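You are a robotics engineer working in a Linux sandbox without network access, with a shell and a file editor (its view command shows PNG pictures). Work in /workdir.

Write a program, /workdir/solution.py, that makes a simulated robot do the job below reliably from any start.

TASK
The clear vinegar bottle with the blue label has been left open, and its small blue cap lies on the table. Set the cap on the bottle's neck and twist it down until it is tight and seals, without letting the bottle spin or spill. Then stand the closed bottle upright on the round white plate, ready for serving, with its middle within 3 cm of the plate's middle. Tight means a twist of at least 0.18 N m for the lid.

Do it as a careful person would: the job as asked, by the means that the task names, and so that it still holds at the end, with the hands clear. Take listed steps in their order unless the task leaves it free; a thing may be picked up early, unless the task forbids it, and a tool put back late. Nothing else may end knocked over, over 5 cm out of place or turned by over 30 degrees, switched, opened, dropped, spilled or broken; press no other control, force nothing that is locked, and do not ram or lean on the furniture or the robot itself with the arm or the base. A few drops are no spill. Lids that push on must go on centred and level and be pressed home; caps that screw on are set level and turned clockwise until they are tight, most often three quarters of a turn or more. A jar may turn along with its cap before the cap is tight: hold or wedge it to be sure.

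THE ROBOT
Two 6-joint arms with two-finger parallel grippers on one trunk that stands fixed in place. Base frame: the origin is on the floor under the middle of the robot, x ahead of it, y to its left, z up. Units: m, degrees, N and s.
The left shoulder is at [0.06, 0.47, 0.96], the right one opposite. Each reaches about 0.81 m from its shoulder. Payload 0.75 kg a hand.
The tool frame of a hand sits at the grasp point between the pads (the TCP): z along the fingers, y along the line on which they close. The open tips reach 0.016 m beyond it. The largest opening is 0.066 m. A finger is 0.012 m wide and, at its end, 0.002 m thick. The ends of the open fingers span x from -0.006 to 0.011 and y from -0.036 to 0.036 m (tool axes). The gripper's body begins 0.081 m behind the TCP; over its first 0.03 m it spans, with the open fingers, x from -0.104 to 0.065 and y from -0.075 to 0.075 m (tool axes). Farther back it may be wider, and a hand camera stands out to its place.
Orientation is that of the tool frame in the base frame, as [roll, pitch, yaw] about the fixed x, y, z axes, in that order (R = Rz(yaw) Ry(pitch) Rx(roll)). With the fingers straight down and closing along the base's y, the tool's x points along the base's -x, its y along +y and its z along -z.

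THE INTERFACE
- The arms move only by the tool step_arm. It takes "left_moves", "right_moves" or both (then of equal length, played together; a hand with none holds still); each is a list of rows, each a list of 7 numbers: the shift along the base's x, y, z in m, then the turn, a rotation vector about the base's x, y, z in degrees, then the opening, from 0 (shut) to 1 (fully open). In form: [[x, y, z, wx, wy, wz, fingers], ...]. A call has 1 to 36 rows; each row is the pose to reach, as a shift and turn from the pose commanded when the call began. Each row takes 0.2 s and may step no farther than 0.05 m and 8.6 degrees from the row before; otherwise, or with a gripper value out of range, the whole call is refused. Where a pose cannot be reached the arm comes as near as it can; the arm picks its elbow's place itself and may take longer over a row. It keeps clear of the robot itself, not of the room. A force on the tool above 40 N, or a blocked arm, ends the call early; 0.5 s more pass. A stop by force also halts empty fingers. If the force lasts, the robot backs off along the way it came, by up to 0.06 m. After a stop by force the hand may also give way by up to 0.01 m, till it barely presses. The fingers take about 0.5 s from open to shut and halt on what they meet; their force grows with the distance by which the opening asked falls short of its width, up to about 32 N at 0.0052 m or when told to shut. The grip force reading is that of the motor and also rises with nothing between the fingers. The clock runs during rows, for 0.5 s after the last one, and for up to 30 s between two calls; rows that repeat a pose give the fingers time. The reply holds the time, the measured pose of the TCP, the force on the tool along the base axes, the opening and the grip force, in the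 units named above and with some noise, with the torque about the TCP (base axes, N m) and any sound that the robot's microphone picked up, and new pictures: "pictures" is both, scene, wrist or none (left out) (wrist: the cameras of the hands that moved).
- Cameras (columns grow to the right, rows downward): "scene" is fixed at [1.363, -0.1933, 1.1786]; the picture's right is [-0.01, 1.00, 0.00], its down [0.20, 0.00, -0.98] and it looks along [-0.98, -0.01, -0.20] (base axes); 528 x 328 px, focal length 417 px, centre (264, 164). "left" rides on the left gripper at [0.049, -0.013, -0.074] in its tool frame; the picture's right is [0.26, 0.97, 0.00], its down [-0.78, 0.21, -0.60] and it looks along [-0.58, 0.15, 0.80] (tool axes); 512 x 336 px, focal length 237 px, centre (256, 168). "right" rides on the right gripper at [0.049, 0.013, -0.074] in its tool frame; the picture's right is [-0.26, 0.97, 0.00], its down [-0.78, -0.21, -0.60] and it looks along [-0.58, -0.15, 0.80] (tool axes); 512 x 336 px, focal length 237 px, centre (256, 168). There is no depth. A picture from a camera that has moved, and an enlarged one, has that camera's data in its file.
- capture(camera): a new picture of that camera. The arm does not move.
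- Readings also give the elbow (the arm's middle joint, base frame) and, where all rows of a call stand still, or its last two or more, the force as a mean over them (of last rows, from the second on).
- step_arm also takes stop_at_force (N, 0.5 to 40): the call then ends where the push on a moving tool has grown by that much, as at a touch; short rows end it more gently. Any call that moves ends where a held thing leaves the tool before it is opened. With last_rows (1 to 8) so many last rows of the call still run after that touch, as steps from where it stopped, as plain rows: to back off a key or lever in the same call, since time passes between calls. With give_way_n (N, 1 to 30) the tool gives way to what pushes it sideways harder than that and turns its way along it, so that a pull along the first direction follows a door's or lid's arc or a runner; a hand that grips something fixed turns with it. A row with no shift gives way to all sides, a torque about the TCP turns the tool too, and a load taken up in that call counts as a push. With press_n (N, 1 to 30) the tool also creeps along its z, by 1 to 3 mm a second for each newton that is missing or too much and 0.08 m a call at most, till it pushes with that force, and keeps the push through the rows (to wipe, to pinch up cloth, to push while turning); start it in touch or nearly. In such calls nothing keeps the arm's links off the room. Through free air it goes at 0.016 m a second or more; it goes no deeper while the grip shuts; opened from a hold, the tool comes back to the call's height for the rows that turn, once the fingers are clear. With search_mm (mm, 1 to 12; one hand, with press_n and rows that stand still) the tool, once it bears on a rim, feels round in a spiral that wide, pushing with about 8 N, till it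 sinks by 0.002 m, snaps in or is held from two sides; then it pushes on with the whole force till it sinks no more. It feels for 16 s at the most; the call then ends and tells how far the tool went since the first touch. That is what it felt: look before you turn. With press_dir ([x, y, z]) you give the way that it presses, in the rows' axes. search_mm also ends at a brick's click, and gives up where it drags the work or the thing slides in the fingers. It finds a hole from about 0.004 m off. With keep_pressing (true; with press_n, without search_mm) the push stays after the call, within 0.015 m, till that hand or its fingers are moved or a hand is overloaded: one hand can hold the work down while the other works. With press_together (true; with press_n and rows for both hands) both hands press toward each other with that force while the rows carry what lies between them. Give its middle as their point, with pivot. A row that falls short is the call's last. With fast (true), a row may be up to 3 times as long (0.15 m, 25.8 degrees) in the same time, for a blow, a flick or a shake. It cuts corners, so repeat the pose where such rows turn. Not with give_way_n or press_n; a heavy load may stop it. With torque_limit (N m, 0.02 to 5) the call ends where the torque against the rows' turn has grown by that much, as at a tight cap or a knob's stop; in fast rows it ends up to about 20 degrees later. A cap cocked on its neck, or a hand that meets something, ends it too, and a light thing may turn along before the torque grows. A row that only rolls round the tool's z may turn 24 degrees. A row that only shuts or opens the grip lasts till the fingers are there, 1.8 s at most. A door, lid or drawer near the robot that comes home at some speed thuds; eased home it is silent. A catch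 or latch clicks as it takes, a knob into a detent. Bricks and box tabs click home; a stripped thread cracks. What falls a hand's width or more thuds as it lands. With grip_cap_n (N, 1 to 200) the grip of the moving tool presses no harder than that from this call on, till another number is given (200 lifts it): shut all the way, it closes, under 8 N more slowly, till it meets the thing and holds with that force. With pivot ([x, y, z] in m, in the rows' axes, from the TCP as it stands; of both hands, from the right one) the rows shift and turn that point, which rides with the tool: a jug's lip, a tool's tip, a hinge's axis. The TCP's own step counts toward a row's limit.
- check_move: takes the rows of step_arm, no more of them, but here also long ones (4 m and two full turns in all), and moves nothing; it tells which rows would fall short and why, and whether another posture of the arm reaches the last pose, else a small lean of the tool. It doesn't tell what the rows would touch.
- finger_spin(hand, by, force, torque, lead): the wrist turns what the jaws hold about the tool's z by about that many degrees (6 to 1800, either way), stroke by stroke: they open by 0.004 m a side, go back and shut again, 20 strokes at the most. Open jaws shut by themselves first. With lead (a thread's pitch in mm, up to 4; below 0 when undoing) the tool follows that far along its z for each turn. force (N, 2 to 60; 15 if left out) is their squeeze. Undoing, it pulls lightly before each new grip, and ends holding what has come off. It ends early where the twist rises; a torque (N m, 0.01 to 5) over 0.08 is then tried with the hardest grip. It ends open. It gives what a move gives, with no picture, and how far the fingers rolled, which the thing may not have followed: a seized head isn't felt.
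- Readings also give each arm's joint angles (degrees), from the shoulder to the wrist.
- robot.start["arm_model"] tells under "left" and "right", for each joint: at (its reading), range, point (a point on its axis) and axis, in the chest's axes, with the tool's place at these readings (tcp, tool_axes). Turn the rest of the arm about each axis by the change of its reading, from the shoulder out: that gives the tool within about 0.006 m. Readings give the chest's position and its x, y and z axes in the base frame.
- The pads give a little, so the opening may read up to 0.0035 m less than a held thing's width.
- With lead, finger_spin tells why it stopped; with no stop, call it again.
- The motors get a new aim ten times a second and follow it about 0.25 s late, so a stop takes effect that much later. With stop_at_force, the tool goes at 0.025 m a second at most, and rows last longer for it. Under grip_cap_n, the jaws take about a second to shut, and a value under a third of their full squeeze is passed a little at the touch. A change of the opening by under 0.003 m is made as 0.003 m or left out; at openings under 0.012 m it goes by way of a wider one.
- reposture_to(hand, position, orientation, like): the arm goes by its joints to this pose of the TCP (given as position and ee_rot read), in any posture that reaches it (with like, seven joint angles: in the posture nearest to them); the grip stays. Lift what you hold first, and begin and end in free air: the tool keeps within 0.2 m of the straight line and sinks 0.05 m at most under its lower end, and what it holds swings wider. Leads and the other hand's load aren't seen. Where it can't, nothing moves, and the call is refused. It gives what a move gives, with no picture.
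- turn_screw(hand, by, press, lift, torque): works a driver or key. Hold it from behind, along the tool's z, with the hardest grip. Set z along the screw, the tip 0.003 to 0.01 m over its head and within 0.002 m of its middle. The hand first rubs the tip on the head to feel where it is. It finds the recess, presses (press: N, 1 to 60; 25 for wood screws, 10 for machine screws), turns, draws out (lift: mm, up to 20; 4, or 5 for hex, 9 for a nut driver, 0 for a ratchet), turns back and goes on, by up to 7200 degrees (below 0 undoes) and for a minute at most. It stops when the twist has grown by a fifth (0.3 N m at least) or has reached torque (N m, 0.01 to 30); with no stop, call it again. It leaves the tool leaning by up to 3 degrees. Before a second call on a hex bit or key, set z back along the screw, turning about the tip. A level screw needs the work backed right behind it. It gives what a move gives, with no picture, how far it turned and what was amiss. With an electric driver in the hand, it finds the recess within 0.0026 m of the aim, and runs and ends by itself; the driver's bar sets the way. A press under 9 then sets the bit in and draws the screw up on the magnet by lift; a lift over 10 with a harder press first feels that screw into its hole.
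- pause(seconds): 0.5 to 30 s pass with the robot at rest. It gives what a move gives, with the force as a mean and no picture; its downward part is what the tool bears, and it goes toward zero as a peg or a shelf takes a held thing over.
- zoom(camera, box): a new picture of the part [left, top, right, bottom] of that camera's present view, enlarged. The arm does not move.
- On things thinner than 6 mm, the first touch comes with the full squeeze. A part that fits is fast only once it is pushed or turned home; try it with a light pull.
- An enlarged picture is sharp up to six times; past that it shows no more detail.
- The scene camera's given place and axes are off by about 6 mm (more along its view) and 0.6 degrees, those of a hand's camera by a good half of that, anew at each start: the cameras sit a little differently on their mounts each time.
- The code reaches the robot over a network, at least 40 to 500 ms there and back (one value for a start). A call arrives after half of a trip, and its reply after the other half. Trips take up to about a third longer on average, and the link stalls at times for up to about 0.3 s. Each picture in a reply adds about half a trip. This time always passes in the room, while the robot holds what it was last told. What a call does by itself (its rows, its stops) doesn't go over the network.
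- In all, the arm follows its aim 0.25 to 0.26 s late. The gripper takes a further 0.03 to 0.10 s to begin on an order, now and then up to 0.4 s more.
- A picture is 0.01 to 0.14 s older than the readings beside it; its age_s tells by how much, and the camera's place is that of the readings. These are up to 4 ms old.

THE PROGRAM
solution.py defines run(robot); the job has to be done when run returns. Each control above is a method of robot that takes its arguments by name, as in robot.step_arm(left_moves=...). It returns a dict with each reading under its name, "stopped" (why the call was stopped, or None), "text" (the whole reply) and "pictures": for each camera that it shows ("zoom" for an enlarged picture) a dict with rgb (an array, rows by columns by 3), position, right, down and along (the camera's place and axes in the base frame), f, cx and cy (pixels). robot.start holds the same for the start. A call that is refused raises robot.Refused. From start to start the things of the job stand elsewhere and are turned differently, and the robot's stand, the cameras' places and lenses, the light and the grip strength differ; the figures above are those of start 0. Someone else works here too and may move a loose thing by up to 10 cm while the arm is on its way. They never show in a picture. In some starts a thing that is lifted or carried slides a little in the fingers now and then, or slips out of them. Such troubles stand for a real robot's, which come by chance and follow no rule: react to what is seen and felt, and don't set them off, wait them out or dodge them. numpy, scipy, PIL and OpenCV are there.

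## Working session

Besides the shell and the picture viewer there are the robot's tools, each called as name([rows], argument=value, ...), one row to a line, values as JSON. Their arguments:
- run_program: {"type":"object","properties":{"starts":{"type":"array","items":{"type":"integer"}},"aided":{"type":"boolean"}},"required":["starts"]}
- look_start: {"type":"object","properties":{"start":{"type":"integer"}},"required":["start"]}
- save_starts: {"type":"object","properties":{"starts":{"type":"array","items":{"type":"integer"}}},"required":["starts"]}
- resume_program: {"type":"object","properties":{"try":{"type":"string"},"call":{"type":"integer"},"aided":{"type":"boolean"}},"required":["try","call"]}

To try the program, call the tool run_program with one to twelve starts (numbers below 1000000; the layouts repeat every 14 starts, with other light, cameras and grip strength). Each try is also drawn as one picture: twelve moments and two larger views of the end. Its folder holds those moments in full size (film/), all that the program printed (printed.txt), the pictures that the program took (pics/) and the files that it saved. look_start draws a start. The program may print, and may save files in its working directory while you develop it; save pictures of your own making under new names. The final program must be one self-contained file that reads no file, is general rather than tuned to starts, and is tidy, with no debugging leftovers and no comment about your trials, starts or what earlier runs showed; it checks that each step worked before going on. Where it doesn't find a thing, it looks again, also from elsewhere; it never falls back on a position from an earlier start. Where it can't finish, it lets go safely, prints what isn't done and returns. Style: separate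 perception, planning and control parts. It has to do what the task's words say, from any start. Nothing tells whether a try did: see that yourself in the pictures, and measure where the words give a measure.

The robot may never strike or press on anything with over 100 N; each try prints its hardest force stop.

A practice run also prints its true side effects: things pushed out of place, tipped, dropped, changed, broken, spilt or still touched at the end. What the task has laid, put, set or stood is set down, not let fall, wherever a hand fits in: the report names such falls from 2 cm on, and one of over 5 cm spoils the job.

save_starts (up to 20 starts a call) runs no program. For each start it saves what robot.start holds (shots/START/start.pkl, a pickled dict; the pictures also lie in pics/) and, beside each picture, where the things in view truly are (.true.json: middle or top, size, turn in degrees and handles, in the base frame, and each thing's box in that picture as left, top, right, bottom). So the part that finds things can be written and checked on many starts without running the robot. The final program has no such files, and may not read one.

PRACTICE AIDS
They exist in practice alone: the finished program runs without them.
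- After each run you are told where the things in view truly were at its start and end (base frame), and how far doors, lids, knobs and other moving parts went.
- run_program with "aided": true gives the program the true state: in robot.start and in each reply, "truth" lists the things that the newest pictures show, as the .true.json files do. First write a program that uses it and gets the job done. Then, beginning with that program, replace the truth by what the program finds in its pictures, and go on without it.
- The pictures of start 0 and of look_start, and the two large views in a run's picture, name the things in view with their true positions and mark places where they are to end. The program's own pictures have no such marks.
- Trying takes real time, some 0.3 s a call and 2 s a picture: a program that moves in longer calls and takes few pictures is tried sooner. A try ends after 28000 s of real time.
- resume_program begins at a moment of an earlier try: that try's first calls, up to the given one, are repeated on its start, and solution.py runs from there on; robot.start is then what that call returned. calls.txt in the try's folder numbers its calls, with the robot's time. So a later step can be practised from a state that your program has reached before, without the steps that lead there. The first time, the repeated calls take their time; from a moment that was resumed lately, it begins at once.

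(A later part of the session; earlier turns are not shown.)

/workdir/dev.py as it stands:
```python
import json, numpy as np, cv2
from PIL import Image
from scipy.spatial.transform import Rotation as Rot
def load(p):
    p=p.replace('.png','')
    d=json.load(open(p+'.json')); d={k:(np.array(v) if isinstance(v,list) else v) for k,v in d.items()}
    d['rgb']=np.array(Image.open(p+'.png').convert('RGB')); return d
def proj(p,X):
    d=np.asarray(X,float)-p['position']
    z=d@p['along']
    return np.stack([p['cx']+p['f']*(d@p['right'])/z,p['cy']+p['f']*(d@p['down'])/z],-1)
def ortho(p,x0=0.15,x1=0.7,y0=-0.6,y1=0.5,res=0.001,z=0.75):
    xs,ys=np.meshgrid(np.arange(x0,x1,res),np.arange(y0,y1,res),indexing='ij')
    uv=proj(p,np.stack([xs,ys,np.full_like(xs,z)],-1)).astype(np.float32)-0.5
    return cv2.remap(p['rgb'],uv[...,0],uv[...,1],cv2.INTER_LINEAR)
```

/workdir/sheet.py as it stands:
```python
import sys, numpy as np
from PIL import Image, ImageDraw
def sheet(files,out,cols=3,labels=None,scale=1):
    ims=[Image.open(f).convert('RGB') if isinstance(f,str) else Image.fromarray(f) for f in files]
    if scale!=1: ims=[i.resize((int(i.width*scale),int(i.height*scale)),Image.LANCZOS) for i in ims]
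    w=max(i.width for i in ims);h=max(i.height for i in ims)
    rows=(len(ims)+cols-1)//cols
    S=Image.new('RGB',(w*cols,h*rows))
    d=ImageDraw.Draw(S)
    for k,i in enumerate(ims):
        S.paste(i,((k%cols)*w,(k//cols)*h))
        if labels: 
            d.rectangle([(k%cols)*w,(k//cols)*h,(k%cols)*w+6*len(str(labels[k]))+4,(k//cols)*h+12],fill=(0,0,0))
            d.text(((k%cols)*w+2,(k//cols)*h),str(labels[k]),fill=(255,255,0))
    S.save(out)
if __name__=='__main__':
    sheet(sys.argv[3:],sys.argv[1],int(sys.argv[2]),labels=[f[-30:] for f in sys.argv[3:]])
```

View /workdir/view/a.png

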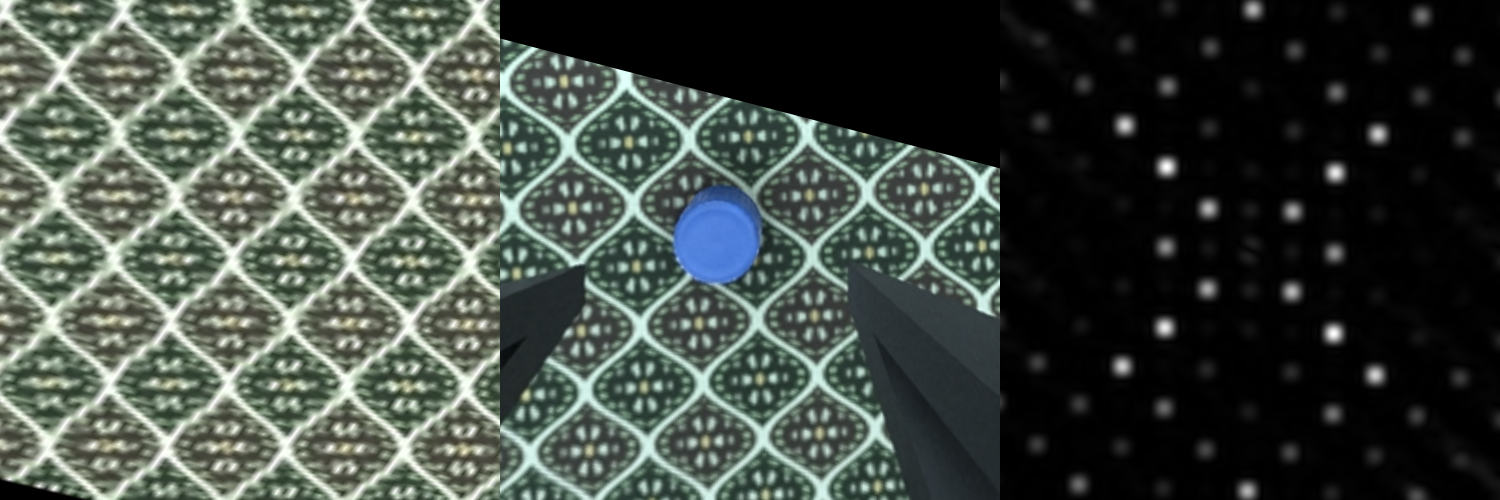

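```bash
cd /workdir; cat > lat.py <<'E'
from dev import *
TABLE_Z=0.75
K=np.array([20.2,20.8])
def turned(p,r,t):
    R=Rot.from_rotvec(r).as_matrix(); q=dict(p)
    for k in ('right','down','along'): q[k]=R@p[k]
    q['position']=p['position']+t; return q
RES=0.002; CELL=6
GX,GY=np.meshgrid(0.1+RES*np.arange(312),-0.66+RES*np.arange(660),indexing='ij')
G=np.stack([GX,GY,np.full_like(GX,TABLE_Z)],-1)
def small(a): return cv2.resize(a,(a.shape[1]//CELL,a.shape[0]//CELL),interpolation=cv2.INTER_AREA)
NODES=small(G)
def waves(p,gray,n,sig,K):
    d=G-p['position']; z=d@p['along']
    ok=z>0.03; z=np.maximum(z,0.03)
    u=(p['cx']-0.5+p['f']*(d@p['right'])/z).astype(np.float32); v=(p['cy']-0.5+p['f']*(d@p['down'])/z).astype(np.float32)
    ok&=(u>0)&(v>0)&(u<gray.shape[1]-1)&(v<gray.shape[0]-1); ok=ok.astype(np.float32)
    o=cv2.remap(gray,u,v,cv2.INTER_LINEAR)*ok
    h=(o-cv2.GaussianBlur(o,(0,0),5)/np.maximum(cv2.GaussianBlur(ok,(0,0),5),1e-3))*ok
    h=np.clip(h,-0.7,0.7)
    s=sig/RES/CELL
    rms=np.sqrt(cv2.GaussianBlur(small(h*h),(0,0),s))+0.03
    out=[]
    for k in (K*n,K*[1,-1]*n):
        ph=(2*np.pi*(k[0]*GX+k[1]*GY)).astype(np.float32)
        c=cv2.GaussianBlur(small(h*np.cos(ph)),(0,0),s)-1j*cv2.GaussianBlur(small(h*np.sin(ph)),(0,0),s)
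        out.append((k,c/rms))
    return out, cv2.GaussianBlur(small(ok),(0,0),s)
def jac(p):
    d=NODES-p['position']; cols=[]
    for m in [np.cross(e,d) for e in np.eye(3)]+[np.broadcast_to([0,0,1.],d.shape)]:
        cols.append((m-d*(m[...,2:]/d[...,2:]))[...,:2])
    return np.stack(cols,-1)
def irls(A,b,w,scale):
    x=np.zeros(A.shape[1]); ww=w
    for it in range(6):
        x=np.linalg.solve((A.T*ww)@A+1e-6*np.eye(len(x)),(A.T*ww)@b)
        ww=w/(1+((A@x-b)/scale)**2)
    return x,ww
def level(p,K=K,verbose=False):
    gray=cv2.GaussianBlur(np.log(p['rgb'].astype(np.float32).mean(2)+25),(0,0),0.6)
    for n,sig,slope in ((1,0.025,True),(1,0.025,True),(2,0.018,True),(2,0.018,False),(2,0.015,False)):
        W,cov=waves(p,gray,n,sig,K); J=jac(p)
        w=np.minimum(abs(W[0][1]),abs(W[1][1])); w=np.clip((w-0.08)/0.1,0,1)**2*(cov>0.9)
        A=[];b=[];ws=[]
        for i,(k,c) in enumerate(W):
            a=2*np.pi*np.einsum('k,ijkl->ijl',k,J)
            if slope:
                for s0,s1 in ((np.s_[:-1],np.s_[1:]),(np.s_[:,:-1],np.s_[:,1:])):
                    A.append((a[s1]-a[s0]).reshape(-1,4)); b.append(np.angle(c[s1]*np.conj(c[s0])).ravel()); ws.append((w[s0]*w[s1]).ravel())
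            else:
                m=(c*w).sum(); e=np.zeros(a.shape[:2]+(2,)); e[...,i]=1
                A.append(np.concatenate([a,e],-1).reshape(-1,6)); b.append(np.angle(c*np.conj(m)).ravel()); ws.append(w.ravel())
        A,b,ws=np.concatenate(A),np.concatenate(b),np.concatenate(ws); keep=ws>0
        if keep.sum()<20: return None,0,0
        A,b,ws=A[keep],b[keep],ws[keep]
        x,ww=irls(A,b,ws,0.05 if slope else 0.15)
        p=turned(p,x[:3],[0,0,x[3]])
        if verbose: print(np.degrees(x[:3]).round(2),round(x[3]*1000,1),ws.sum().round(),ww.sum().round())
    p['phase']=[np.angle((c*w).sum()) for k,c in W]
    return p,ww.sum()/2,ww.sum()/ws.sum()
def diff(q,p):
    M=lambda p:np.array([p['right'],p['down'],p['along']]).T
    return np.degrees(Rot.from_matrix(M(q)@np.linalg.inv(M(p))).as_rotvec()),(q['position']-p['position'])*1000
if __name__=='__main__':
    import time
    np.set_printoptions(suppress=True,precision=2,linewidth=200)
    level(load('shots/3/pics/000_right'),verbose=True)
    for i in range(20):
        s=''
        for c in ('scene','left','right'):
            p=load(f'shots/{i}/pics/000_{c}'); t=time.time(); q,n,f=level(p)
            if q is None: s+=' | none'; continue
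            r,t_=diff(q,p); s+=f' | {r} dz {t_[2]:5.1f} n {n:4.0f} {f:.2f}'
        print(i,s,round(time.time()-t,2))
E
python3 lat.py
```

```text
[ 2.09 -0.9  -2.32] 7.2 349.0 282.0
[-0.02 -0.32 -0.14] -0.9 482.0 394.0
[0.06 0.29 0.06] 1.2 4865.0 3078.0
[0.34 0.59 0.37] 5.0 2576.0 1103.0
[ 0.05 -0.05  0.06] -0.2 2571.0 1108.0
0  | [-0.37 -0.89 -0.06] dz  17.3 n  617 0.73 | [ 1.09 -2.15 -6.56] dz   5.5 n  477 0.35 | [0.19 1.72 3.52] dz  -6.2 n  128 0.83 0.06
1  | [-0.11 -0.83  0.33] dz  -7.0 n  537 0.43 | [-2.72  0.47  0.07] dz  16.3 n  491 0.36 | [1.11 1.85 3.04] dz  11.2 n  546 0.41 0.06
2  | [ 0.79 -0.17  0.56] dz -10.1 n  463 0.41 | [ 3.07 -1.21 -3.69] dz   3.1 n  426 0.37 | [0.97 4.34 0.69] dz  15.8 n  479 0.38 0.06
3  | [-0.64  0.43  0.93] dz -13.7 n  623 0.44 | [ 1.33 -0.68 -1.  ] dz   8.4 n  404 0.38 | [ 2.52 -0.38 -1.98] dz  12.4 n  554 0.43 0.06
4  | [ 0.3  -1.01 -0.19] dz  22.4 n  774 0.49 | [-0.19  4.51  1.93] dz  15.7 n  465 0.36 | [-1.67  1.07  1.07] dz  13.2 n  480 0.40 0.06
5  | [-0.06 -0.99 -0.12] dz   3.4 n  483 0.42 | [0.04 1.55 3.13] dz  18.7 n  492 0.37 | [-0.08  4.88 -0.13] dz  18.4 n  416 0.38 0.06
6  | [-0.73  0.08  0.35] dz -19.9 n  386 0.46 | [ 0.32  1.67 -0.71] dz  13.1 n  384 0.32 | [ 2.34  0.93 -2.34] dz  12.9 n  420 0.37 0.06
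7  | [-0.68 -1.3   0.12] dz  20.9 n  377 0.45 | [ 0.63 -0.83 -1.15] dz   3.5 n  441 0.38 | [0.18 4.35 3.96] dz  18.3 n  424 0.40 0.06
8  | [ 0.25 -0.5  -0.38] dz  17.4 n  606 0.42 | [-1.6   4.38  0.51] dz  15.5 n  561 0.39 | [ 0.07 -3.09  0.86] dz  11.5 n  470 0.39 0.06
9  | [-0.03 -1.19  0.03] dz  19.5 n  637 0.45 | [-1.41  1.31  1.37] dz  11.8 n  448 0.38 | [ 2.41  1.06 -0.82] dz  16.7 n  473 0.38 0.06
10  | [-0.35  1.95 -0.3 ] dz  33.4 n  887 0.38 | [ 3.68 -4.58  0.29] dz   1.5 n  405 0.38 | [2.08 2.25 3.87] dz  12.7 n  493 0.39 0.06
11  | [ 1.6   0.09 -0.18] dz -10.4 n  338 0.62 | [ 1.8  -0.82  0.7 ] dz  13.1 n  517 0.38 | [1.14 1.3  1.71] dz   6.0 n  455 0.40 0.06
12  | [ 0.65  0.77 -0.2 ] dz -16.7 n  355 0.56 | [-0.75  0.87  1.05] dz   8.5 n  458 0.41 | [0.43 5.68 2.92] dz  16.9 n  464 0.37 0.07
13  | [ 1.02 -0.47 -0.17] dz  -8.5 n  533 0.39 | [ 1.1   0.77 -2.49] dz   8.8 n  424 0.42 | [ 0.97  1.4  -1.56] dz  19.8 n  462 0.36 0.06
14  | [ 0.19 -1.06 -0.56] dz  24.4 n  954 0.61 | [ 0.96 -2.07 -6.73] dz   7.9 n  462 0.34 | [0.39 1.53 3.76] dz  -4.1 n  137 0.78 0.06
15  | [-1.14 -0.41  0.19] dz  -9.7 n  316 0.58 | [-2.65  0.3  -0.12] dz  21.3 n  416 0.35 | [1.2  1.75 3.  ] dz   9.9 n  536 0.41 0.06
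16  | [0.22 0.02 0.13] dz  -9.5 n  398 0.59 | [ 3.19 -0.84 -3.14] dz  13.3 n  445 0.37 | [0.63 4.26 0.89] dz  14.0 n  473 0.37 0.06
17  | [ 0.16 -1.05  0.66] dz  15.4 n  653 0.49 | [ 0.71 -0.64 -1.09] dz   9.8 n  476 0.41 | [ 2.53  0.3  -1.66] dz   9.4 n  507 0.40 0.06
18  | [0.03 0.06 0.3 ] dz -19.1 n  503 0.52 | [-0.2   5.08  1.55] dz  18.4 n  423 0.34 | [-1.81  0.35  1.15] dz   6.1 n  462 0.41 0.06
19  | [-0.54 -1.23 -0.34] dz  20.2 n  624 0.42 | [-0.07  1.34  3.  ] dz  11.2 n  477 0.38 | [ 0.83  3.91 -0.26] dz  15.4 n  406 0.41 0.06
```

```bash
cd /workdir; cat > t1.py <<'E'
from lat import *
from sheet import sheet
L=[]
for f in ('shots/3/pics/000_right','shots/4/pics/000_scene','shots/10/pics/000_scene','shots/8/pics/000_left'):
    p=load(f); q,n,fr=level(p)
    gray=cv2.GaussianBlur(np.log(p['rgb'].astype(np.float32).mean(2)+25),(0,0),0.6)
    W,cov=waves(q,gray,2,0.012,K)
    L.append(ortho(q,0.1,0.724,-0.66,0.66,0.0025))
    for k,c in W:
        c=c*np.conj(c.sum())/abs(c.sum())
        hsv=np.dstack([(np.angle(c)/np.pi*90+90),np.full(c.shape,255),np.clip(abs(c)*1000,0,255)]).astype(np.uint8)
        L.append(cv2.resize(cv2.cvtColor(hsv,cv2.COLOR_HSV2RGB),(528,250)))
sheet(L,'view/a.png',3)
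E
python3 t1.py
```

```text
(no output)
```

View /workdir/view/a.png

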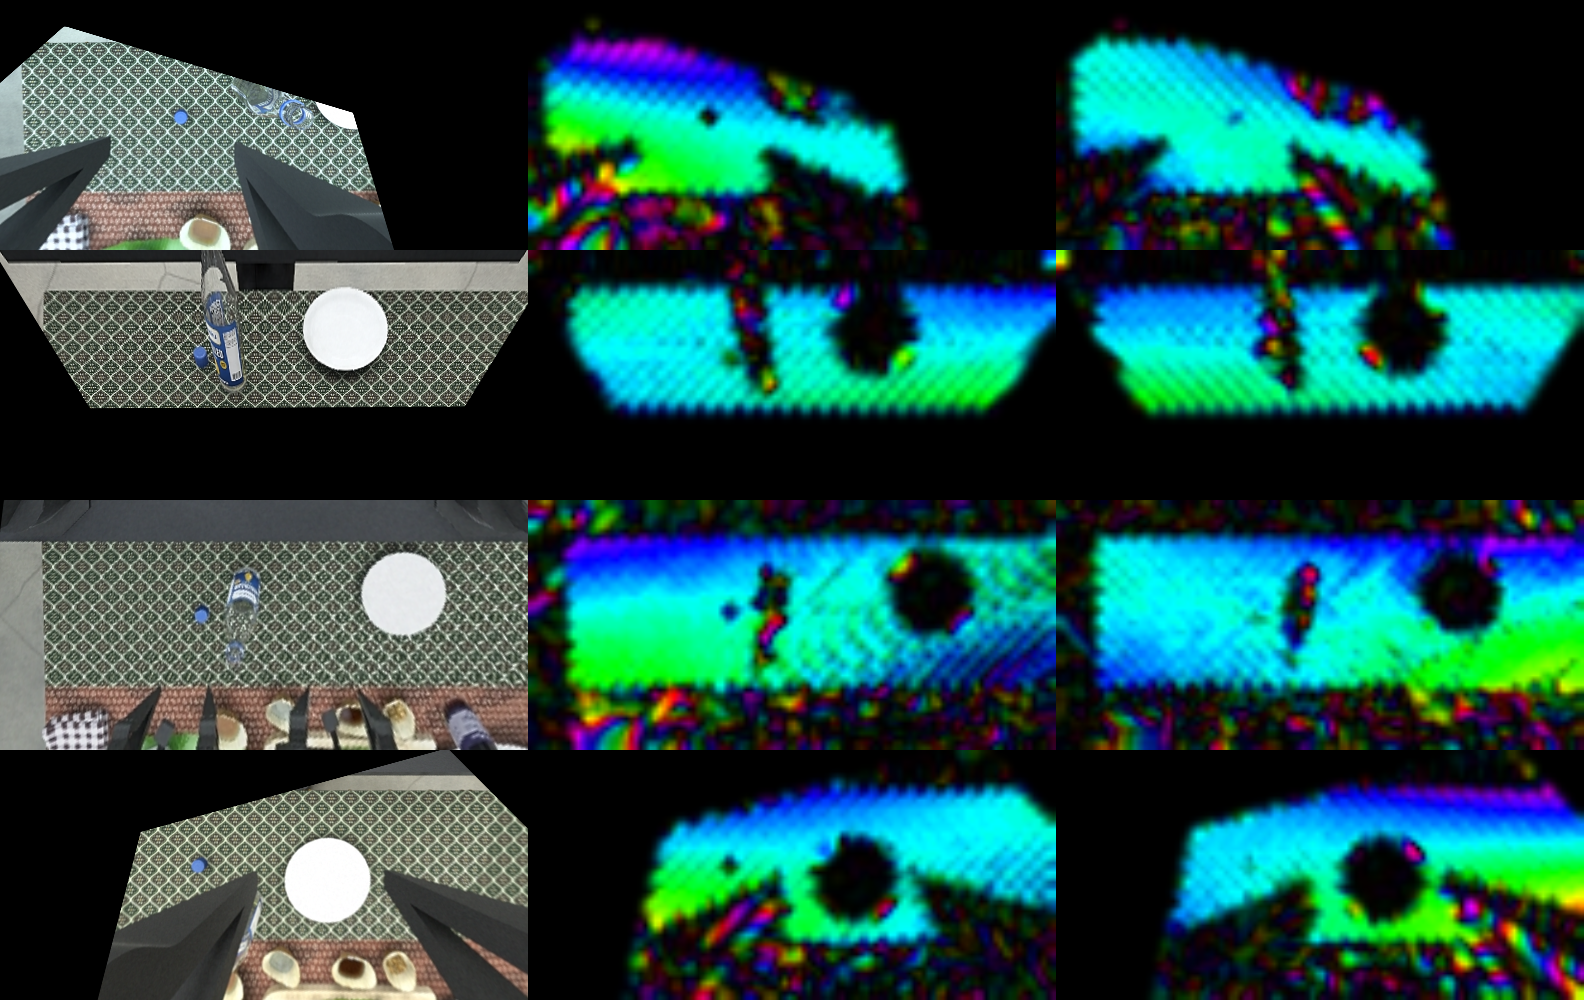

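```bash
cd /workdir; cat > t1.py <<'E'
from lat import *
np.set_printoptions(suppress=True,precision=2,linewidth=200)
P=[load(f'shots/{i}/pics/000_{c}') for i in (1,3,4,8,10) for c in ('scene','left','right')]
for kx in (20.6,20.7,20.8,20.9,21.0,21.1):
    print(kx,np.mean([level(p,np.array([kx,20.8]))[2] for p in P]))
E
python3 t1.py
```

```text
20.6 0.29847646389573096
20.7 0.2815337085168729
20.8 0.2639713323376935
20.9 0.25421836224505706
21.0 0.24284767557022366
21.1 0.22978728200365348
```

```bash
cd /workdir; sed -i 's/(20.6,20.7,20.8,20.9,21.0,21.1)/(19.0,19.2,19.4,19.5,19.6,19.7,19.8,20.0)/' t1.py; python3 t1.py
```

```text
19.0 0.41231006261289416
19.2 0.5158116501078966
19.4 0.6807488262498897
19.5 0.7927742878320331
19.6 0.835489995551717
19.7 0.7280866051559531
19.8 0.6212403174001968
20.0 0.4782694103749937
```

```bash
cd /workdir; cat > t1.py <<'E'
from lat import *
np.set_printoptions(suppress=True,precision=2,linewidth=200)
P=[load(f'shots/{i}/pics/000_{c}') for i in (1,3,4,8,10) for c in ('scene','left','right')]
for kx in (19.53,19.55,19.57,19.59):
    print(kx,np.mean([level(p,np.array([kx,20.8]))[2] for p in P]))
K=np.array([19.57,20.8])*1.025
D={c:[] for c in ('scene','left','right')}
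for i in range(20):
    s=''
    for c in ('scene','left','right'):
        p=load(f'shots/{i}/pics/000_{c}'); q,n,f=level(p,K)
        r,t_=diff(q,p); s+=f' | {r} dz {t_[2]:5.1f} n {n:4.0f} {f:.2f}'
        D[c].append([*r,t_[2],t_[2]/(p['position'][2]-0.75)/10])
    print(i,s)
for c in D: print(c,np.mean(D[c],0),np.std(D[c],0))
E
python3 t1.py
```

```text
19.53 0.8260893407109834
19.55 0.8407916418651105
19.57 0.8461302412361921
19.59 0.841382113523608
0  | [-0.34 -0.13 -0.11] dz  -5.3 n  721 0.86 | [ 1.15 -3.73 -6.55] dz  -9.3 n 1177 0.90 | [-1.45  0.54  2.87] dz  -4.5 n  144 0.93
1  | [ 0.56 -0.45  0.04] dz  -2.6 n  966 0.78 | [-2.67 -1.41  0.05] dz  -0.6 n 1151 0.85 | [ 1.21 -0.01  3.21] dz  -2.7 n 1151 0.89
2  | [0.06 0.09 0.64] dz  -2.0 n  882 0.82 | [ 2.99 -2.77 -3.74] dz -10.7 n 1004 0.89 | [1.01 2.57 0.59] dz   3.5 n 1103 0.90
3  | [0.16 0.76 0.58] dz  -4.6 n 1189 0.83 | [ 1.3  -2.12 -0.86] dz  -4.6 n  903 0.89 | [ 2.2  -1.87 -2.33] dz  -1.6 n 1116 0.88
4  | [ 0.3 -0.  -0.2] dz  -2.9 n 1352 0.89 | [-0.14  2.88  1.98] dz   1.6 n 1111 0.88 | [-2.01 -0.83  0.78] dz  -2.8 n 1054 0.91
5  | [ 0.08 -0.33 -0.15] dz -11.2 n  932 0.84 | [ 0.04 -0.03  3.17] dz   4.4 n 1113 0.88 | [-0.33  2.36 -0.19] dz   2.3 n  929 0.88
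6  | [0.18 0.31 0.15] dz  -9.2 n  657 0.80 | [ 0.35  0.18 -0.6 ] dz  -0.6 n 1043 0.89 | [ 2.46 -0.67 -2.41] dz   0.7 n  965 0.87
7  | [-0.46 -0.49 -0.19] dz   4.7 n  703 0.86 | [ 0.63 -2.32 -1.09] dz -10.2 n 1017 0.92 | [-0.13  2.28  3.79] dz   4.3 n  919 0.90
8  | [ 0.28  0.18 -0.31] dz   0.5 n 1198 0.84 | [-1.61  2.88  0.54] dz   1.7 n 1218 0.88 | [-0.24 -4.7   0.57] dz  -4.1 n 1036 0.91
9  | [ 0.1  -0.19 -0.07] dz  -3.5 n 1181 0.83 | [-1.38 -0.28  1.41] dz  -2.3 n 1028 0.89 | [ 2.48 -0.75 -0.83] dz   3.7 n 1060 0.89
10  | [-0.26  0.26 -0.23] dz  -0.0 n 1776 0.78 | [ 3.59 -5.98  0.36] dz -11.7 n  901 0.86 | [2.02 0.33 3.9 ] dz  -1.6 n 1122 0.91
11  | [ 0.91  0.06 -0.11] dz   0.3 n  436 0.84 | [ 1.87 -2.34  0.86] dz  -2.1 n 1171 0.88 | [ 1.41 -0.56  1.84] dz  -6.0 n  984 0.90
12  | [-0.05  0.55 -0.5 ] dz  -7.7 n  531 0.88 | [-0.67 -0.42  1.36] dz  -4.0 n  976 0.90 | [0.62 4.03 2.91] dz   5.2 n 1092 0.89
13  | [ 0.18 -0.01  0.12] dz   1.4 n 1125 0.83 | [ 1.34 -0.66 -2.13] dz  -4.6 n  860 0.89 | [ 0.75 -0.32 -1.8 ] dz   5.5 n 1087 0.88
14  | [ 0.14 -0.14 -0.46] dz  -2.2 n 1242 0.81 | [ 0.91 -3.34 -6.81] dz  -5.6 n 1141 0.88 | [-1.54  0.49  3.04] dz   1.5 n  159 0.92
15  | [-0.32 -0.14 -0.22] dz   0.5 n  461 0.85 | [-2.5  -1.59 -0.05] dz   4.2 n 1014 0.87 | [ 1.37 -0.13  3.2 ] dz  -3.8 n 1140 0.89
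16  | [-0.33  0.27  0.32] dz  -4.7 n  573 0.87 | [ 3.23 -2.52 -3.07] dz  -1.7 n 1002 0.87 | [0.94 2.55 1.01] dz   2.9 n 1092 0.88
17  | [ 0.14 -0.21  0.65] dz  -5.2 n 1090 0.85 | [ 0.79 -2.04 -0.95] dz  -4.9 n 1017 0.90 | [ 2.21 -1.21 -2.02] dz  -4.1 n 1075 0.89
18  | [0.84 0.12 0.1 ] dz  -5.7 n  790 0.84 | [-0.26  3.44  1.58] dz   5.0 n 1050 0.87 | [-1.62 -1.3   1.21] dz  -6.3 n  983 0.91
19  | [-0.38 -0.38 -0.48] dz  -3.8 n 1187 0.83 | [-0.1  -0.22  3.  ] dz  -2.5 n 1024 0.84 | [ 0.47  2.05 -0.56] dz   2.1 n  865 0.90
scene [ 0.09  0.01 -0.02 -3.16 -0.64] [0.37 0.32 0.34 3.71 0.77]
left [ 0.44 -1.12 -0.58 -2.93 -0.7 ] [1.69 2.27 2.69 4.85 1.16]
right [ 0.59  0.24  0.94 -0.3  -0.07] [1.39 1.93 2.06 3.78 0.91]
```

```bash
cd /workdir; sed -i 's/^K=np.array(\[20.2,20.8\])/K=np.array([20.0,21.25])/' lat.py; cat > t1.py <<'E'
from lat import *
import glob
np.set_printoptions(suppress=True,precision=2,linewidth=200)
def shift(q):
    # translation modulo half lattice, from 1st harmonic
    gray=cv2.GaussianBlur(np.log(q['rgb'].astype(np.float32).mean(2)+25),(0,0),0.6)
    W,cov=waves(q,gray,1,0.02,K); W2,_=waves(q,gray,2,0.02,K)
    w=np.minimum(abs(W2[0][1]),abs(W2[1][1])); w=np.clip((w-0.08)/0.1,0,1)**2*(cov>0.9)
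    return np.array([np.angle((c*w).sum()) for k,c in W]),np.array([np.angle((c*w).sum()) for k,c in W2])
if __name__=='__main__':
  for f in sorted(glob.glob('runs/002_start3/pics/*.png')):
    p=load(f); q,n,fr=level(p)
    if q is None: print(f[-14:],None); continue
    r,t=diff(q,p); a,b=shift(q)
    print(f[-14:],r,f'dz {t[2]:5.1f} n {n:4.0f} {fr:.2f}',np.linalg.solve(2*np.pi*np.array([K,K*[1,-1]]),a)*1000,np.angle(np.exp(1j*(b-2*a))))
E
python3 t1.py
```

```text
s/000_left.png [ 1.31 -2.11 -0.86] dz  -3.3 n  910 0.89 [20.57 -3.08] [-0.06 -0.07]
/000_right.png [ 2.2  -1.86 -2.32] dz  -0.2 n 1113 0.88 [15.08  9.27] [-0.02 -0.06]
/000_scene.png [0.16 0.76 0.58] dz  -2.8 n 1176 0.83 [17.02  3.58] [ 0.08 -0.02]
s/001_zoom.png [-0.3   0.65  0.86] dz -19.8 n   48 0.97 [ 3.68 -7.46] [0.02 0.1 ]
s/002_zoom.png [0.15 0.77 0.58] dz  -3.1 n 1007 0.92 [17.02  3.52] [ 0.07 -0.02]
s/003_zoom.png [0.1  0.79 0.58] dz  -4.7 n  132 0.94 [17.25  2.32] [ 0.15 -0.23]
/004_right.png [ 1.76 -2.39 -2.44] dz  -0.8 n  720 0.91 [16.07  7.98] [-0.03 -0.06]
/005_right.png [ 1.75 -2.43 -2.42] dz  -0.7 n  701 0.91 [16.32  7.98] [-0.02 -0.05]
/006_right.png [ 1.74 -2.44 -2.54] dz  -0.8 n  427 0.88 [16.38  7.74] [-0.06 -0.13]
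/008_right.png [ 1.85 -2.32 -2.57] dz  -0.8 n  250 0.82 [16.2   8.18] [-0.15 -0.11]
/009_right.png [ 1.88 -2.32 -2.56] dz  -0.6 n  245 0.81 [ -9.15 -14.89] [-0.17 -0.1 ]
s/010_zoom.png None
/011_right.png [ 1.72 -2.44 -2.32] dz  -0.5 n  850 0.90 [16.32  7.96] [-0.05 -0.08]
/013_right.png [ 2.45 -1.43 -2.28] dz   0.8 n 1058 0.87 [-10.04 -13.29] [-0.08 -0.12]
/014_right.png [ 2.42 -1.44 -2.32] dz   0.4 n  873 0.87 [-10.17 -13.41] [-0.09 -0.15]
s/015_zoom.png [ 2.36 -1.29 -2.33] dz   1.0 n  206 0.93 [ -9.41 -12.97] [-0.05 -0.12]
/016_right.png [ 1.8  -2.31 -2.35] dz  -0.6 n 1011 0.88 [16.12  8.19] [-0.   -0.04]
s/018_left.png [ 0.94 -2.44 -1.29] dz  -0.4 n  599 0.85 [18.78 -2.79] [-0.02 -0.02]
s/019_left.png [ 1.   -2.37 -1.4 ] dz  -0.0 n  255 0.82 [17.96 -2.29] [ 0.03 -0.03]
/019_scene.png [0.16 0.76 0.58] dz  -2.8 n 1178 0.83 [17.01  3.59] [ 0.07 -0.03]
s/020_left.png [ 0.94 -2.39 -1.45] dz  -0.4 n  210 0.79 [18.64 -2.34] [ 0.02 -0.08]
s/021_left.png [ 0.76 -1.16 -2.56] dz   0.2 n   83 0.82 [12.22 -4.68] [0.13 0.03]
s/022_left.png [ 1.24 -1.22 -2.36] dz  -2.7 n  419 0.88 [11.9  -4.08] [0.03 0.04]
/022_scene.png [0.16 0.76 0.58] dz  -2.7 n 1179 0.83 [17.03  3.62] [ 0.08 -0.02]
s/023_left.png [ 1.29 -1.42 -2.26] dz  -3.1 n  351 0.89 [11.64 -4.63] [0.07 0.06]
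```

```bash
cd /workdir; cat > t1.py <<'E'
from dev import *
from sheet import sheet
import pickle
np.set_printoptions(suppress=True,precision=4,linewidth=200)
L=[]
for c in ('left','right'):
    A=np.array([load(f'shots/{i}/pics/000_{c}')['rgb'] for i in range(20)])
    L.append(cv2.resize(np.clip(A.mean(0)*1.5,0,255).astype(np.uint8),None,fx=1.5,fy=1.5))
    for i in range(0,20,4):
        s=pickle.load(open(f'shots/{i}/start.pkl','rb')); p=s['pictures'][c]
        R=Rot.from_euler('xyz',s[c+'_ee_rot'],degrees=True).as_matrix()
        print(c,R.T@(p['position']-s[c+'_position']),R.T@p['right'],R.T@p['along'])
for i in (1,2):
    L.append(cv2.resize(np.clip(load(f'shots/{i}/pics/000_right')['rgb'][60:230,100:400]*2.,0,255).astype(np.uint8),None,fx=2.56,fy=2.56,interpolation=cv2.INTER_CUBIC))
sheet(L,'view/a.png',2)
E
python3 t1.py
```

```text
left [ 0.0484 -0.0123 -0.0741] [0.2583 0.966  0.0009] [-0.5769  0.1534  0.8022]
left [ 0.0486 -0.012  -0.074 ] [0.2565 0.9665 0.0003] [-0.5763  0.1527  0.8028]
left [ 0.0492 -0.0129 -0.0743] [0.255  0.9669 0.0007] [-0.5782  0.1518  0.8016]
left [ 0.0491 -0.0124 -0.074 ] [ 0.2561  0.9666 -0.0014] [-0.5768  0.154   0.8023]
left [ 0.0491 -0.0131 -0.074 ] [0.2558 0.9667 0.0002] [-0.5778  0.1526  0.8017]
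right [ 0.0484  0.0122 -0.0736] [-0.2543  0.9672 -0.0007] [-0.5778 -0.1513  0.802 ]
right [ 0.0478  0.0127 -0.0732] [-0.2544  0.9671  0.0013] [-0.5759 -0.1527  0.8031]
right [ 0.0481  0.0136 -0.0733] [-0.2554  0.9669  0.0001] [-0.5774 -0.1526  0.8021]
right [ 0.048   0.0134 -0.0737] [-0.2553  0.9668 -0.0003] [-0.5765 -0.152   0.8029]
right [ 0.0486  0.0135 -0.0734] [-0.2565  0.9666  0.0011] [-0.5767 -0.1539  0.8023]
```

View /workdir/view/a.png

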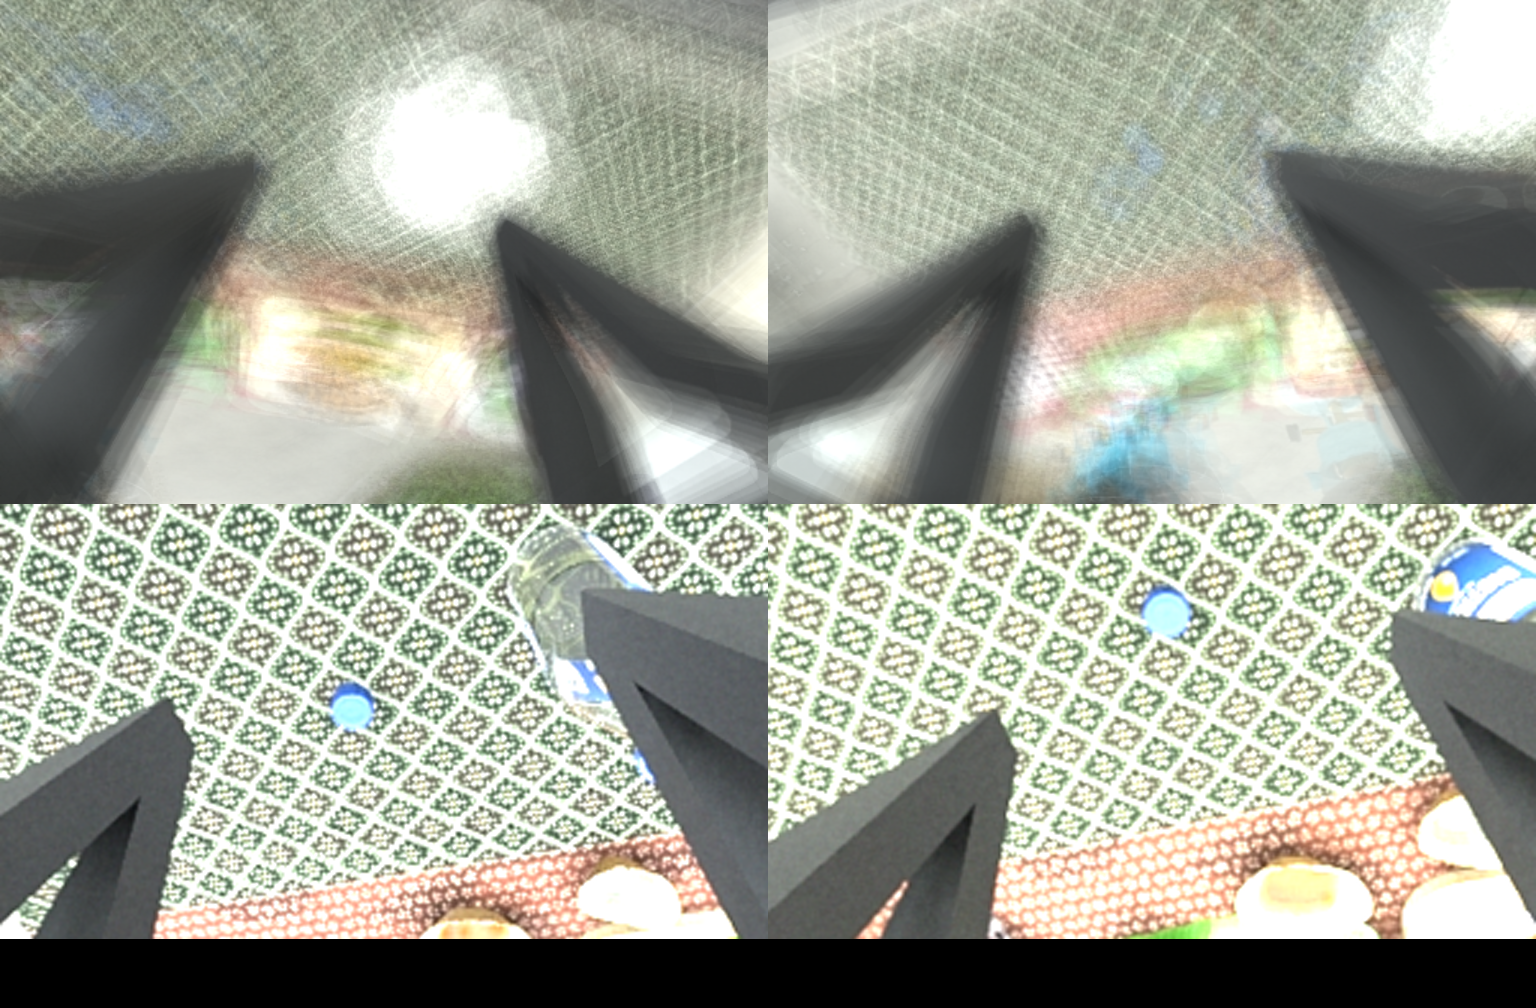

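```bash
cd /workdir; cat > t1.py <<'E'
from lat import *
from sheet import sheet
np.set_printoptions(suppress=True,precision=4,linewidth=200)
P='runs/002_start3/pics/'
q,_,_=level(load(P+'002_zoom'))
def same(n):
    p=load(P+n); r=dict(q); r.update({k:p[k] for k in ('f','cx','cy','rgb')}); return r
z=same('003_zoom')
# cap centre in this frame
rgb=z['rgb'].astype(float); m=(rgb[...,2]-rgb[...,0])>50
v,u=np.nonzero(m); d=z['along']+z['right']*(u.mean()+.5-z['cx'])/z['f']+z['down']*(v.mean()+.5-z['cy'])/z['f']
c=z['position']+d*(0.759-z['position'][2])/d[2]; print(c)
off=c-[0.39,-0.2,0.759]
def side(p,b,z0,z1,w,res):
    d=b-p['position']; d[2]=0; d/=np.linalg.norm(d); s=np.array([d[1],-d[0],0])
    zz,ss=np.meshgrid(np.arange(z1,z0,-res),np.arange(-w,w,res),indexing='ij')
    X=b*[1,1,0]+ss[...,None]*s+zz[...,None]*[0,0,1]
    uv=proj(p,X).astype(np.float32)-.5
    o=cv2.remap(p['rgb'],uv[...,0],uv[...,1],cv2.INTER_CUBIC)
    step=0.01 if res<0.0002 else 0.02
    for h in np.arange(np.ceil(z0/step)*step,z1,step):
        y=int((z1-h)/res); cv2.line(o,(0,y),(o.shape[1],y),(255,255,0),1) if 0 else cv2.line(o,(0,y),(30,y),(255,255,0),1); cv2.putText(o,f'{h:.2f}',(0,y),0,0.4,(255,255,0))
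        cv2.line(o,(o.shape[1]//2-4,y),(o.shape[1]//2+4,y),(255,0,0),1)
    return o
b=np.array([0.317,-0.046,0])+off
sheet([side(same('001_zoom'),b,0.92,1.0,0.03,0.0001),side(q,b,0.72,1.0,0.06,0.00035),side(z,c,0.73,0.79,0.025,0.0001)],'view/a.png',3)
E
python3 t1.py
```

```text
[ 0.3931 -0.2033  0.759 ]
```

View /workdir/view/a.png

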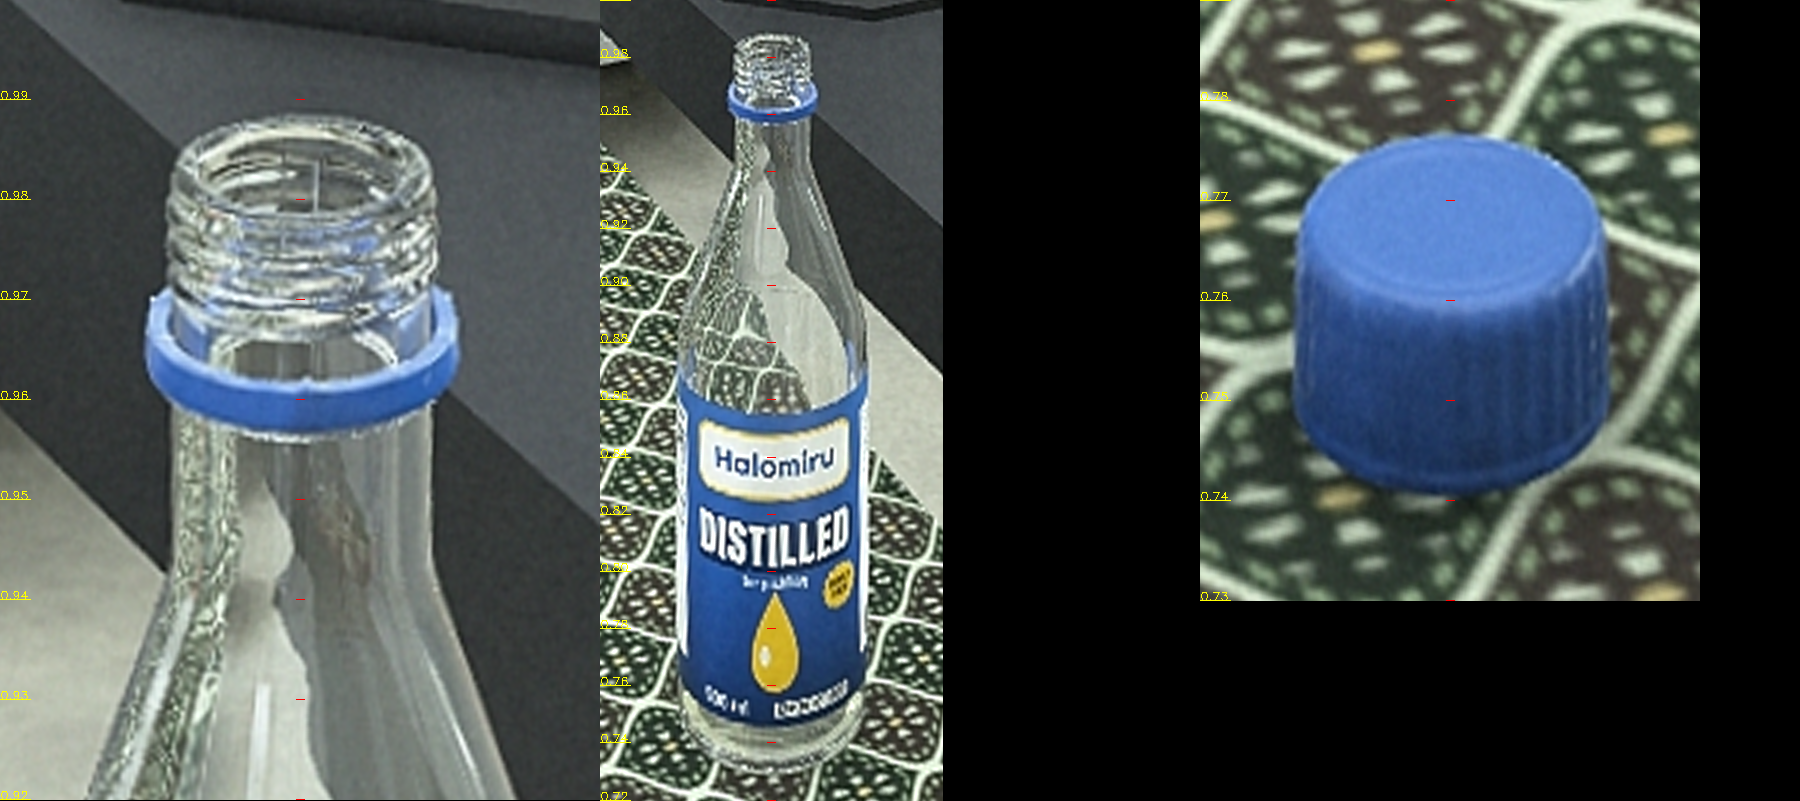

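```bash
cd /workdir; cat > solution.py <<'E'
import numpy as np, pickle
from scipy.spatial.transform import Rotation as Rot
def pose(r,h): return np.array(r[h+'_position']), Rot.from_euler('xyz',r[h+'_ee_rot'],degrees=True)
def aim(yaw,pitch,roll=0):
    return Rot.from_euler('ZY',[yaw,90+pitch],degrees=True)*Rot.from_euler('z',roll,degrees=True)
def run(robot):
    r=robot.start; log=[]
    def rep(h,p,R):
        p1,R1=pose(r,h)
        print(h,'err',np.round((p1-p)*1000,1),np.round(np.degrees((R1*R.inv()).as_rotvec()),2),r[h+'_joint angles'],r[h+'_contact_force'],r[h+'_finger_gap'],r['stopped'])
        log.append(r)
    def go(h,p,R,g=1,pics=None,n=None):
        nonlocal r
        p0,R0=pose(r,h); d=np.array(p)-p0; w=np.degrees((R*R0.inv()).as_rotvec())
        n=n or max(2,int(np.ceil(max(np.linalg.norm(d)/0.03,np.linalg.norm(w)/8))))
        rows=[list(d*k/n)+list(w*k/n)+[g] for k in range(1,n+1)]
        rows+=[rows[-1]]*2
        kw={} if pics is None else dict(pictures=pics)
        r=robot.step_arm(**{h+'_moves':rows},**kw); rep(h,p,R)
    def grip(h,g):
        nonlocal r
        r=robot.step_arm(**{h+'_moves':[[0]*6+[g]]*4},pictures='wrist'); log.append(r); print(r[h+'_finger_gap'],r[h+'_grip_force'])
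        log.append(robot.zoom(camera=h,box=[140,60,372,212]))
    T={t['name']:t for t in r['truth']}
    b=np.array(T['vinegar bottle']['centre']); c=np.array(T['lid']['centre']); pl=np.array(T['side plate']['centre'])
    go('left',[pl[0],pl[1],0.83],aim(0,90),pics='wrist')
    for g in (1,0.7,0.4,0.0,1): grip('left',g)
    go('left',[pl[0],pl[1],1.05],aim(0,90),pics='wrist')
    for yaw in (0,60,120,180,120,0,-60):
        go('right',[0.38,-0.3,0.95],aim(yaw,90),pics='wrist')
    go('right',[0.3,-0.35,1.1],aim(0,90))
    go('right',[0.3,-0.45,1.15],aim(0,30))
    for g in (1,0.7,0.4,0.0,1): grip('right',g)
    d=b[:2]-[0.06,0.47]; yaw=np.degrees(np.arctan2(d[1],d[0]))
    yaw+=15; u=np.array([np.cos(np.radians(yaw)),np.sin(np.radians(yaw)),0])
    n=np.array([b[0],b[1],0.953])
    p=n-0.12*u+[0,0,0.12]; R=aim(yaw,0,180)
    try:
        r=robot.reposture_to(hand='left',position=list(p),orientation=list(R.as_euler('xyz',degrees=True)),like=[60,10,0,130,-160,50,0]); rep('left',p,R); print(r['text'])
    except robot.Refused as e: print(e)
    go('left',p,R,pics='both')
    for k in (0.12,0.07,0.04,0.0,0.0,0.08):
        go('left',n-k*u,R,pics='both')
        log.append(robot.zoom(camera='left',box=[140,0,372,152]))
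    pickle.dump(log,open('log.pkl','wb'))
E
```

```text
(no output)
```

run_program(starts=[2], aided=true)

```text
start 2: the program ran to its end; ended at 86 s after 45 calls; force stops 0; side effects: none; picture: runs/003_start2/film.png
truly, at the start (base frame, m): vinegar bottle middle [0.425, -0.003, 0.866], turned -37.0 degrees; side plate middle [0.366, 0.193, 0.76], turned 160.0 degrees; lid middle [0.39, -0.2, 0.759], turned -90.0 degrees
truly, at the end (base frame, m): vinegar bottle middle [0.425, -0.003, 0.866], turned -37.0 degrees; side plate middle [0.366, 0.193, 0.76], turned 160.0 degrees; lid middle [0.39, -0.2, 0.759], turned -90.0 degrees; water cup middle [0.618, -0.003, 0.774], turned -122.0 degrees; tamarind cup middle [0.633, 0.162, 0.772], turned -104.0 degrees; palm syrup cup middle [0.662, -0.146, 0.77], turned -110.0 degrees; garlic cup middle [0.626, 0.27, 0.77], turned 28.0 degrees
] [-6.5, -2.7, -2.6] 0.0659 None
right err [ 1.5  0.1 -0.4] [-0.76 -0.09  0.3 ] [28.3, 4.6, 0.0, 105.9, -0.8, 69.7, -91.7] [-1.6, -2.5, -1.4] 0.0659 None
right err [-1.1  0.2  1.3] [-1.3   0.8   0.41] [28.5, 4.8, 0.0, 105.3, -0.8, 71.3, 28.3] [-2.3, -1.5, 0.7] 0.0659 None
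right err [ 1.4  1.5 -0.3] [-0.89 -0.05 -0.  ] [28.5, 4.8, 0.0, 105.6, -0.8, 70.0, 88.7] [1.4, 2.1, 1.1] 0.0659 None
right err [ 1.8  0.  -4.9] [-0.09  1.9  -0.4 ] [25.8, -15.4, 0.0, 99.8, 0.8, 97.5, 26.3] [0.1, 2.1, -8.5] 0.0659 None
right err [0.4 0.2 6.9] [ 0.35 -0.5   0.71] [14.5, -57.1, 0.0, 131.1, -16.0, 47.4, 18.1] [4.4, 4.4, 8.3] 0.0659 None
0.0659 0.1
0.046 0.1
0.0261 0.1
0.0 25.0
0.0659 0.0
<frozen runpy>:88: UserWarning: Gimbal lock detected. Setting third angle to zero since it is not possible to uniquely determine all angles.
left err [  3.1  -2.8 -15.9] [1.32 1.07 0.74] [68.4, 3.2, 0.0, 127.0, -135.1, 48.1, -33.1] [5.6, -15.1, -5.0] 0.0659 None
clock: 67.2
left_position: [0.3327, 0.067, 1.0571]
left_ee_rot: [-166.0, -88.3, -50.6]
left_contact_force: [5.6, -15.1, -5.0]
left_torque: [-0.21, -0.17, 0.29]
left_finger_gap: 0.0659
left_grip_force: 0.1
left_joint angles: [68.4, 3.2, 0.0, 127.0, -135.1, 48.1, -33.1]
left_elbow: [0.0878, 0.3988, 1.2559]
right_position: [0.3002, -0.4502, 1.156]
right_ee_rot: [179.6, 60.7, -179.8]
right_contact_force: [1.6, 2.2, 1.0]
right_torque: [-0.06, -0.1, -0.02]
right_finger_gap: 0.0659
right_grip_force: 0.1
right_joint angles: [15.2, -57.3, 0.0, 131.5, -17.4, 47.3, 19.4]
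right_elbow: [-0.1529, -0.5279, 1.172]
chest position: [0.0002, -0.0001, 0.9598]
chest axes: [[1.0, 0.0, 0.0], [0.0, 1.0, 0.0], [0.0, 0.0, 1.0]]
left err [-1.9 -1.2 -0.3] [ 0.28 -0.1  -0.66] [68.4, 0.9, 0.0, 127.4, -136.6, 47.4, -33.0] [5.0, -15.2, -4.3] 0.0659 None
left err [-0.9  3.5 14.8] [-1.17 -0.77 -0.36] [68.0, 18.4, 0.0, 132.7, -146.6, 66.6, -15.0] [0.7, -3.4, 7.2] 0.0659 None
left err [-1.3  2.9 -4. ] [0.29 0.27 0.44] [64.2, 25.6, 0.0, 122.6, -148.6, 61.7, -16.1] [-7.5, 10.5, 4.6] 0.0659 None
left err [-0.8 -0.2 -1.4] [ 0.06  0.29 -0.06] [62.0, 28.4, 0.0, 115.7, -150.4, 57.7, -16.7] [-7.4, 12.4, 5.1] 0.0659 None
left err [ 1.   0.5 -1.4] [0.   0.   0.14] [59.5, 32.9, 0.0, 106.5, -151.6, 53.0, -18.0] [-7.1, 10.4, 3.7] 0.0659 None
left err [ 1.3  0.1 -1.2] [0.   0.   0.14] [59.5, 32.9, 0.0, 106.4, -151.6, 53.0, -18.0] [-5.5, 11.7, 3.5] 0.0659 None
left err [  0.7  -2.1 -11.7] [ 1.57  0.29 -0.36] [64.7, 25.9, 0.0, 123.6, -149.1, 62.0, -16.2] [7.5, -12.4, -9.7] 0.0659 None
```

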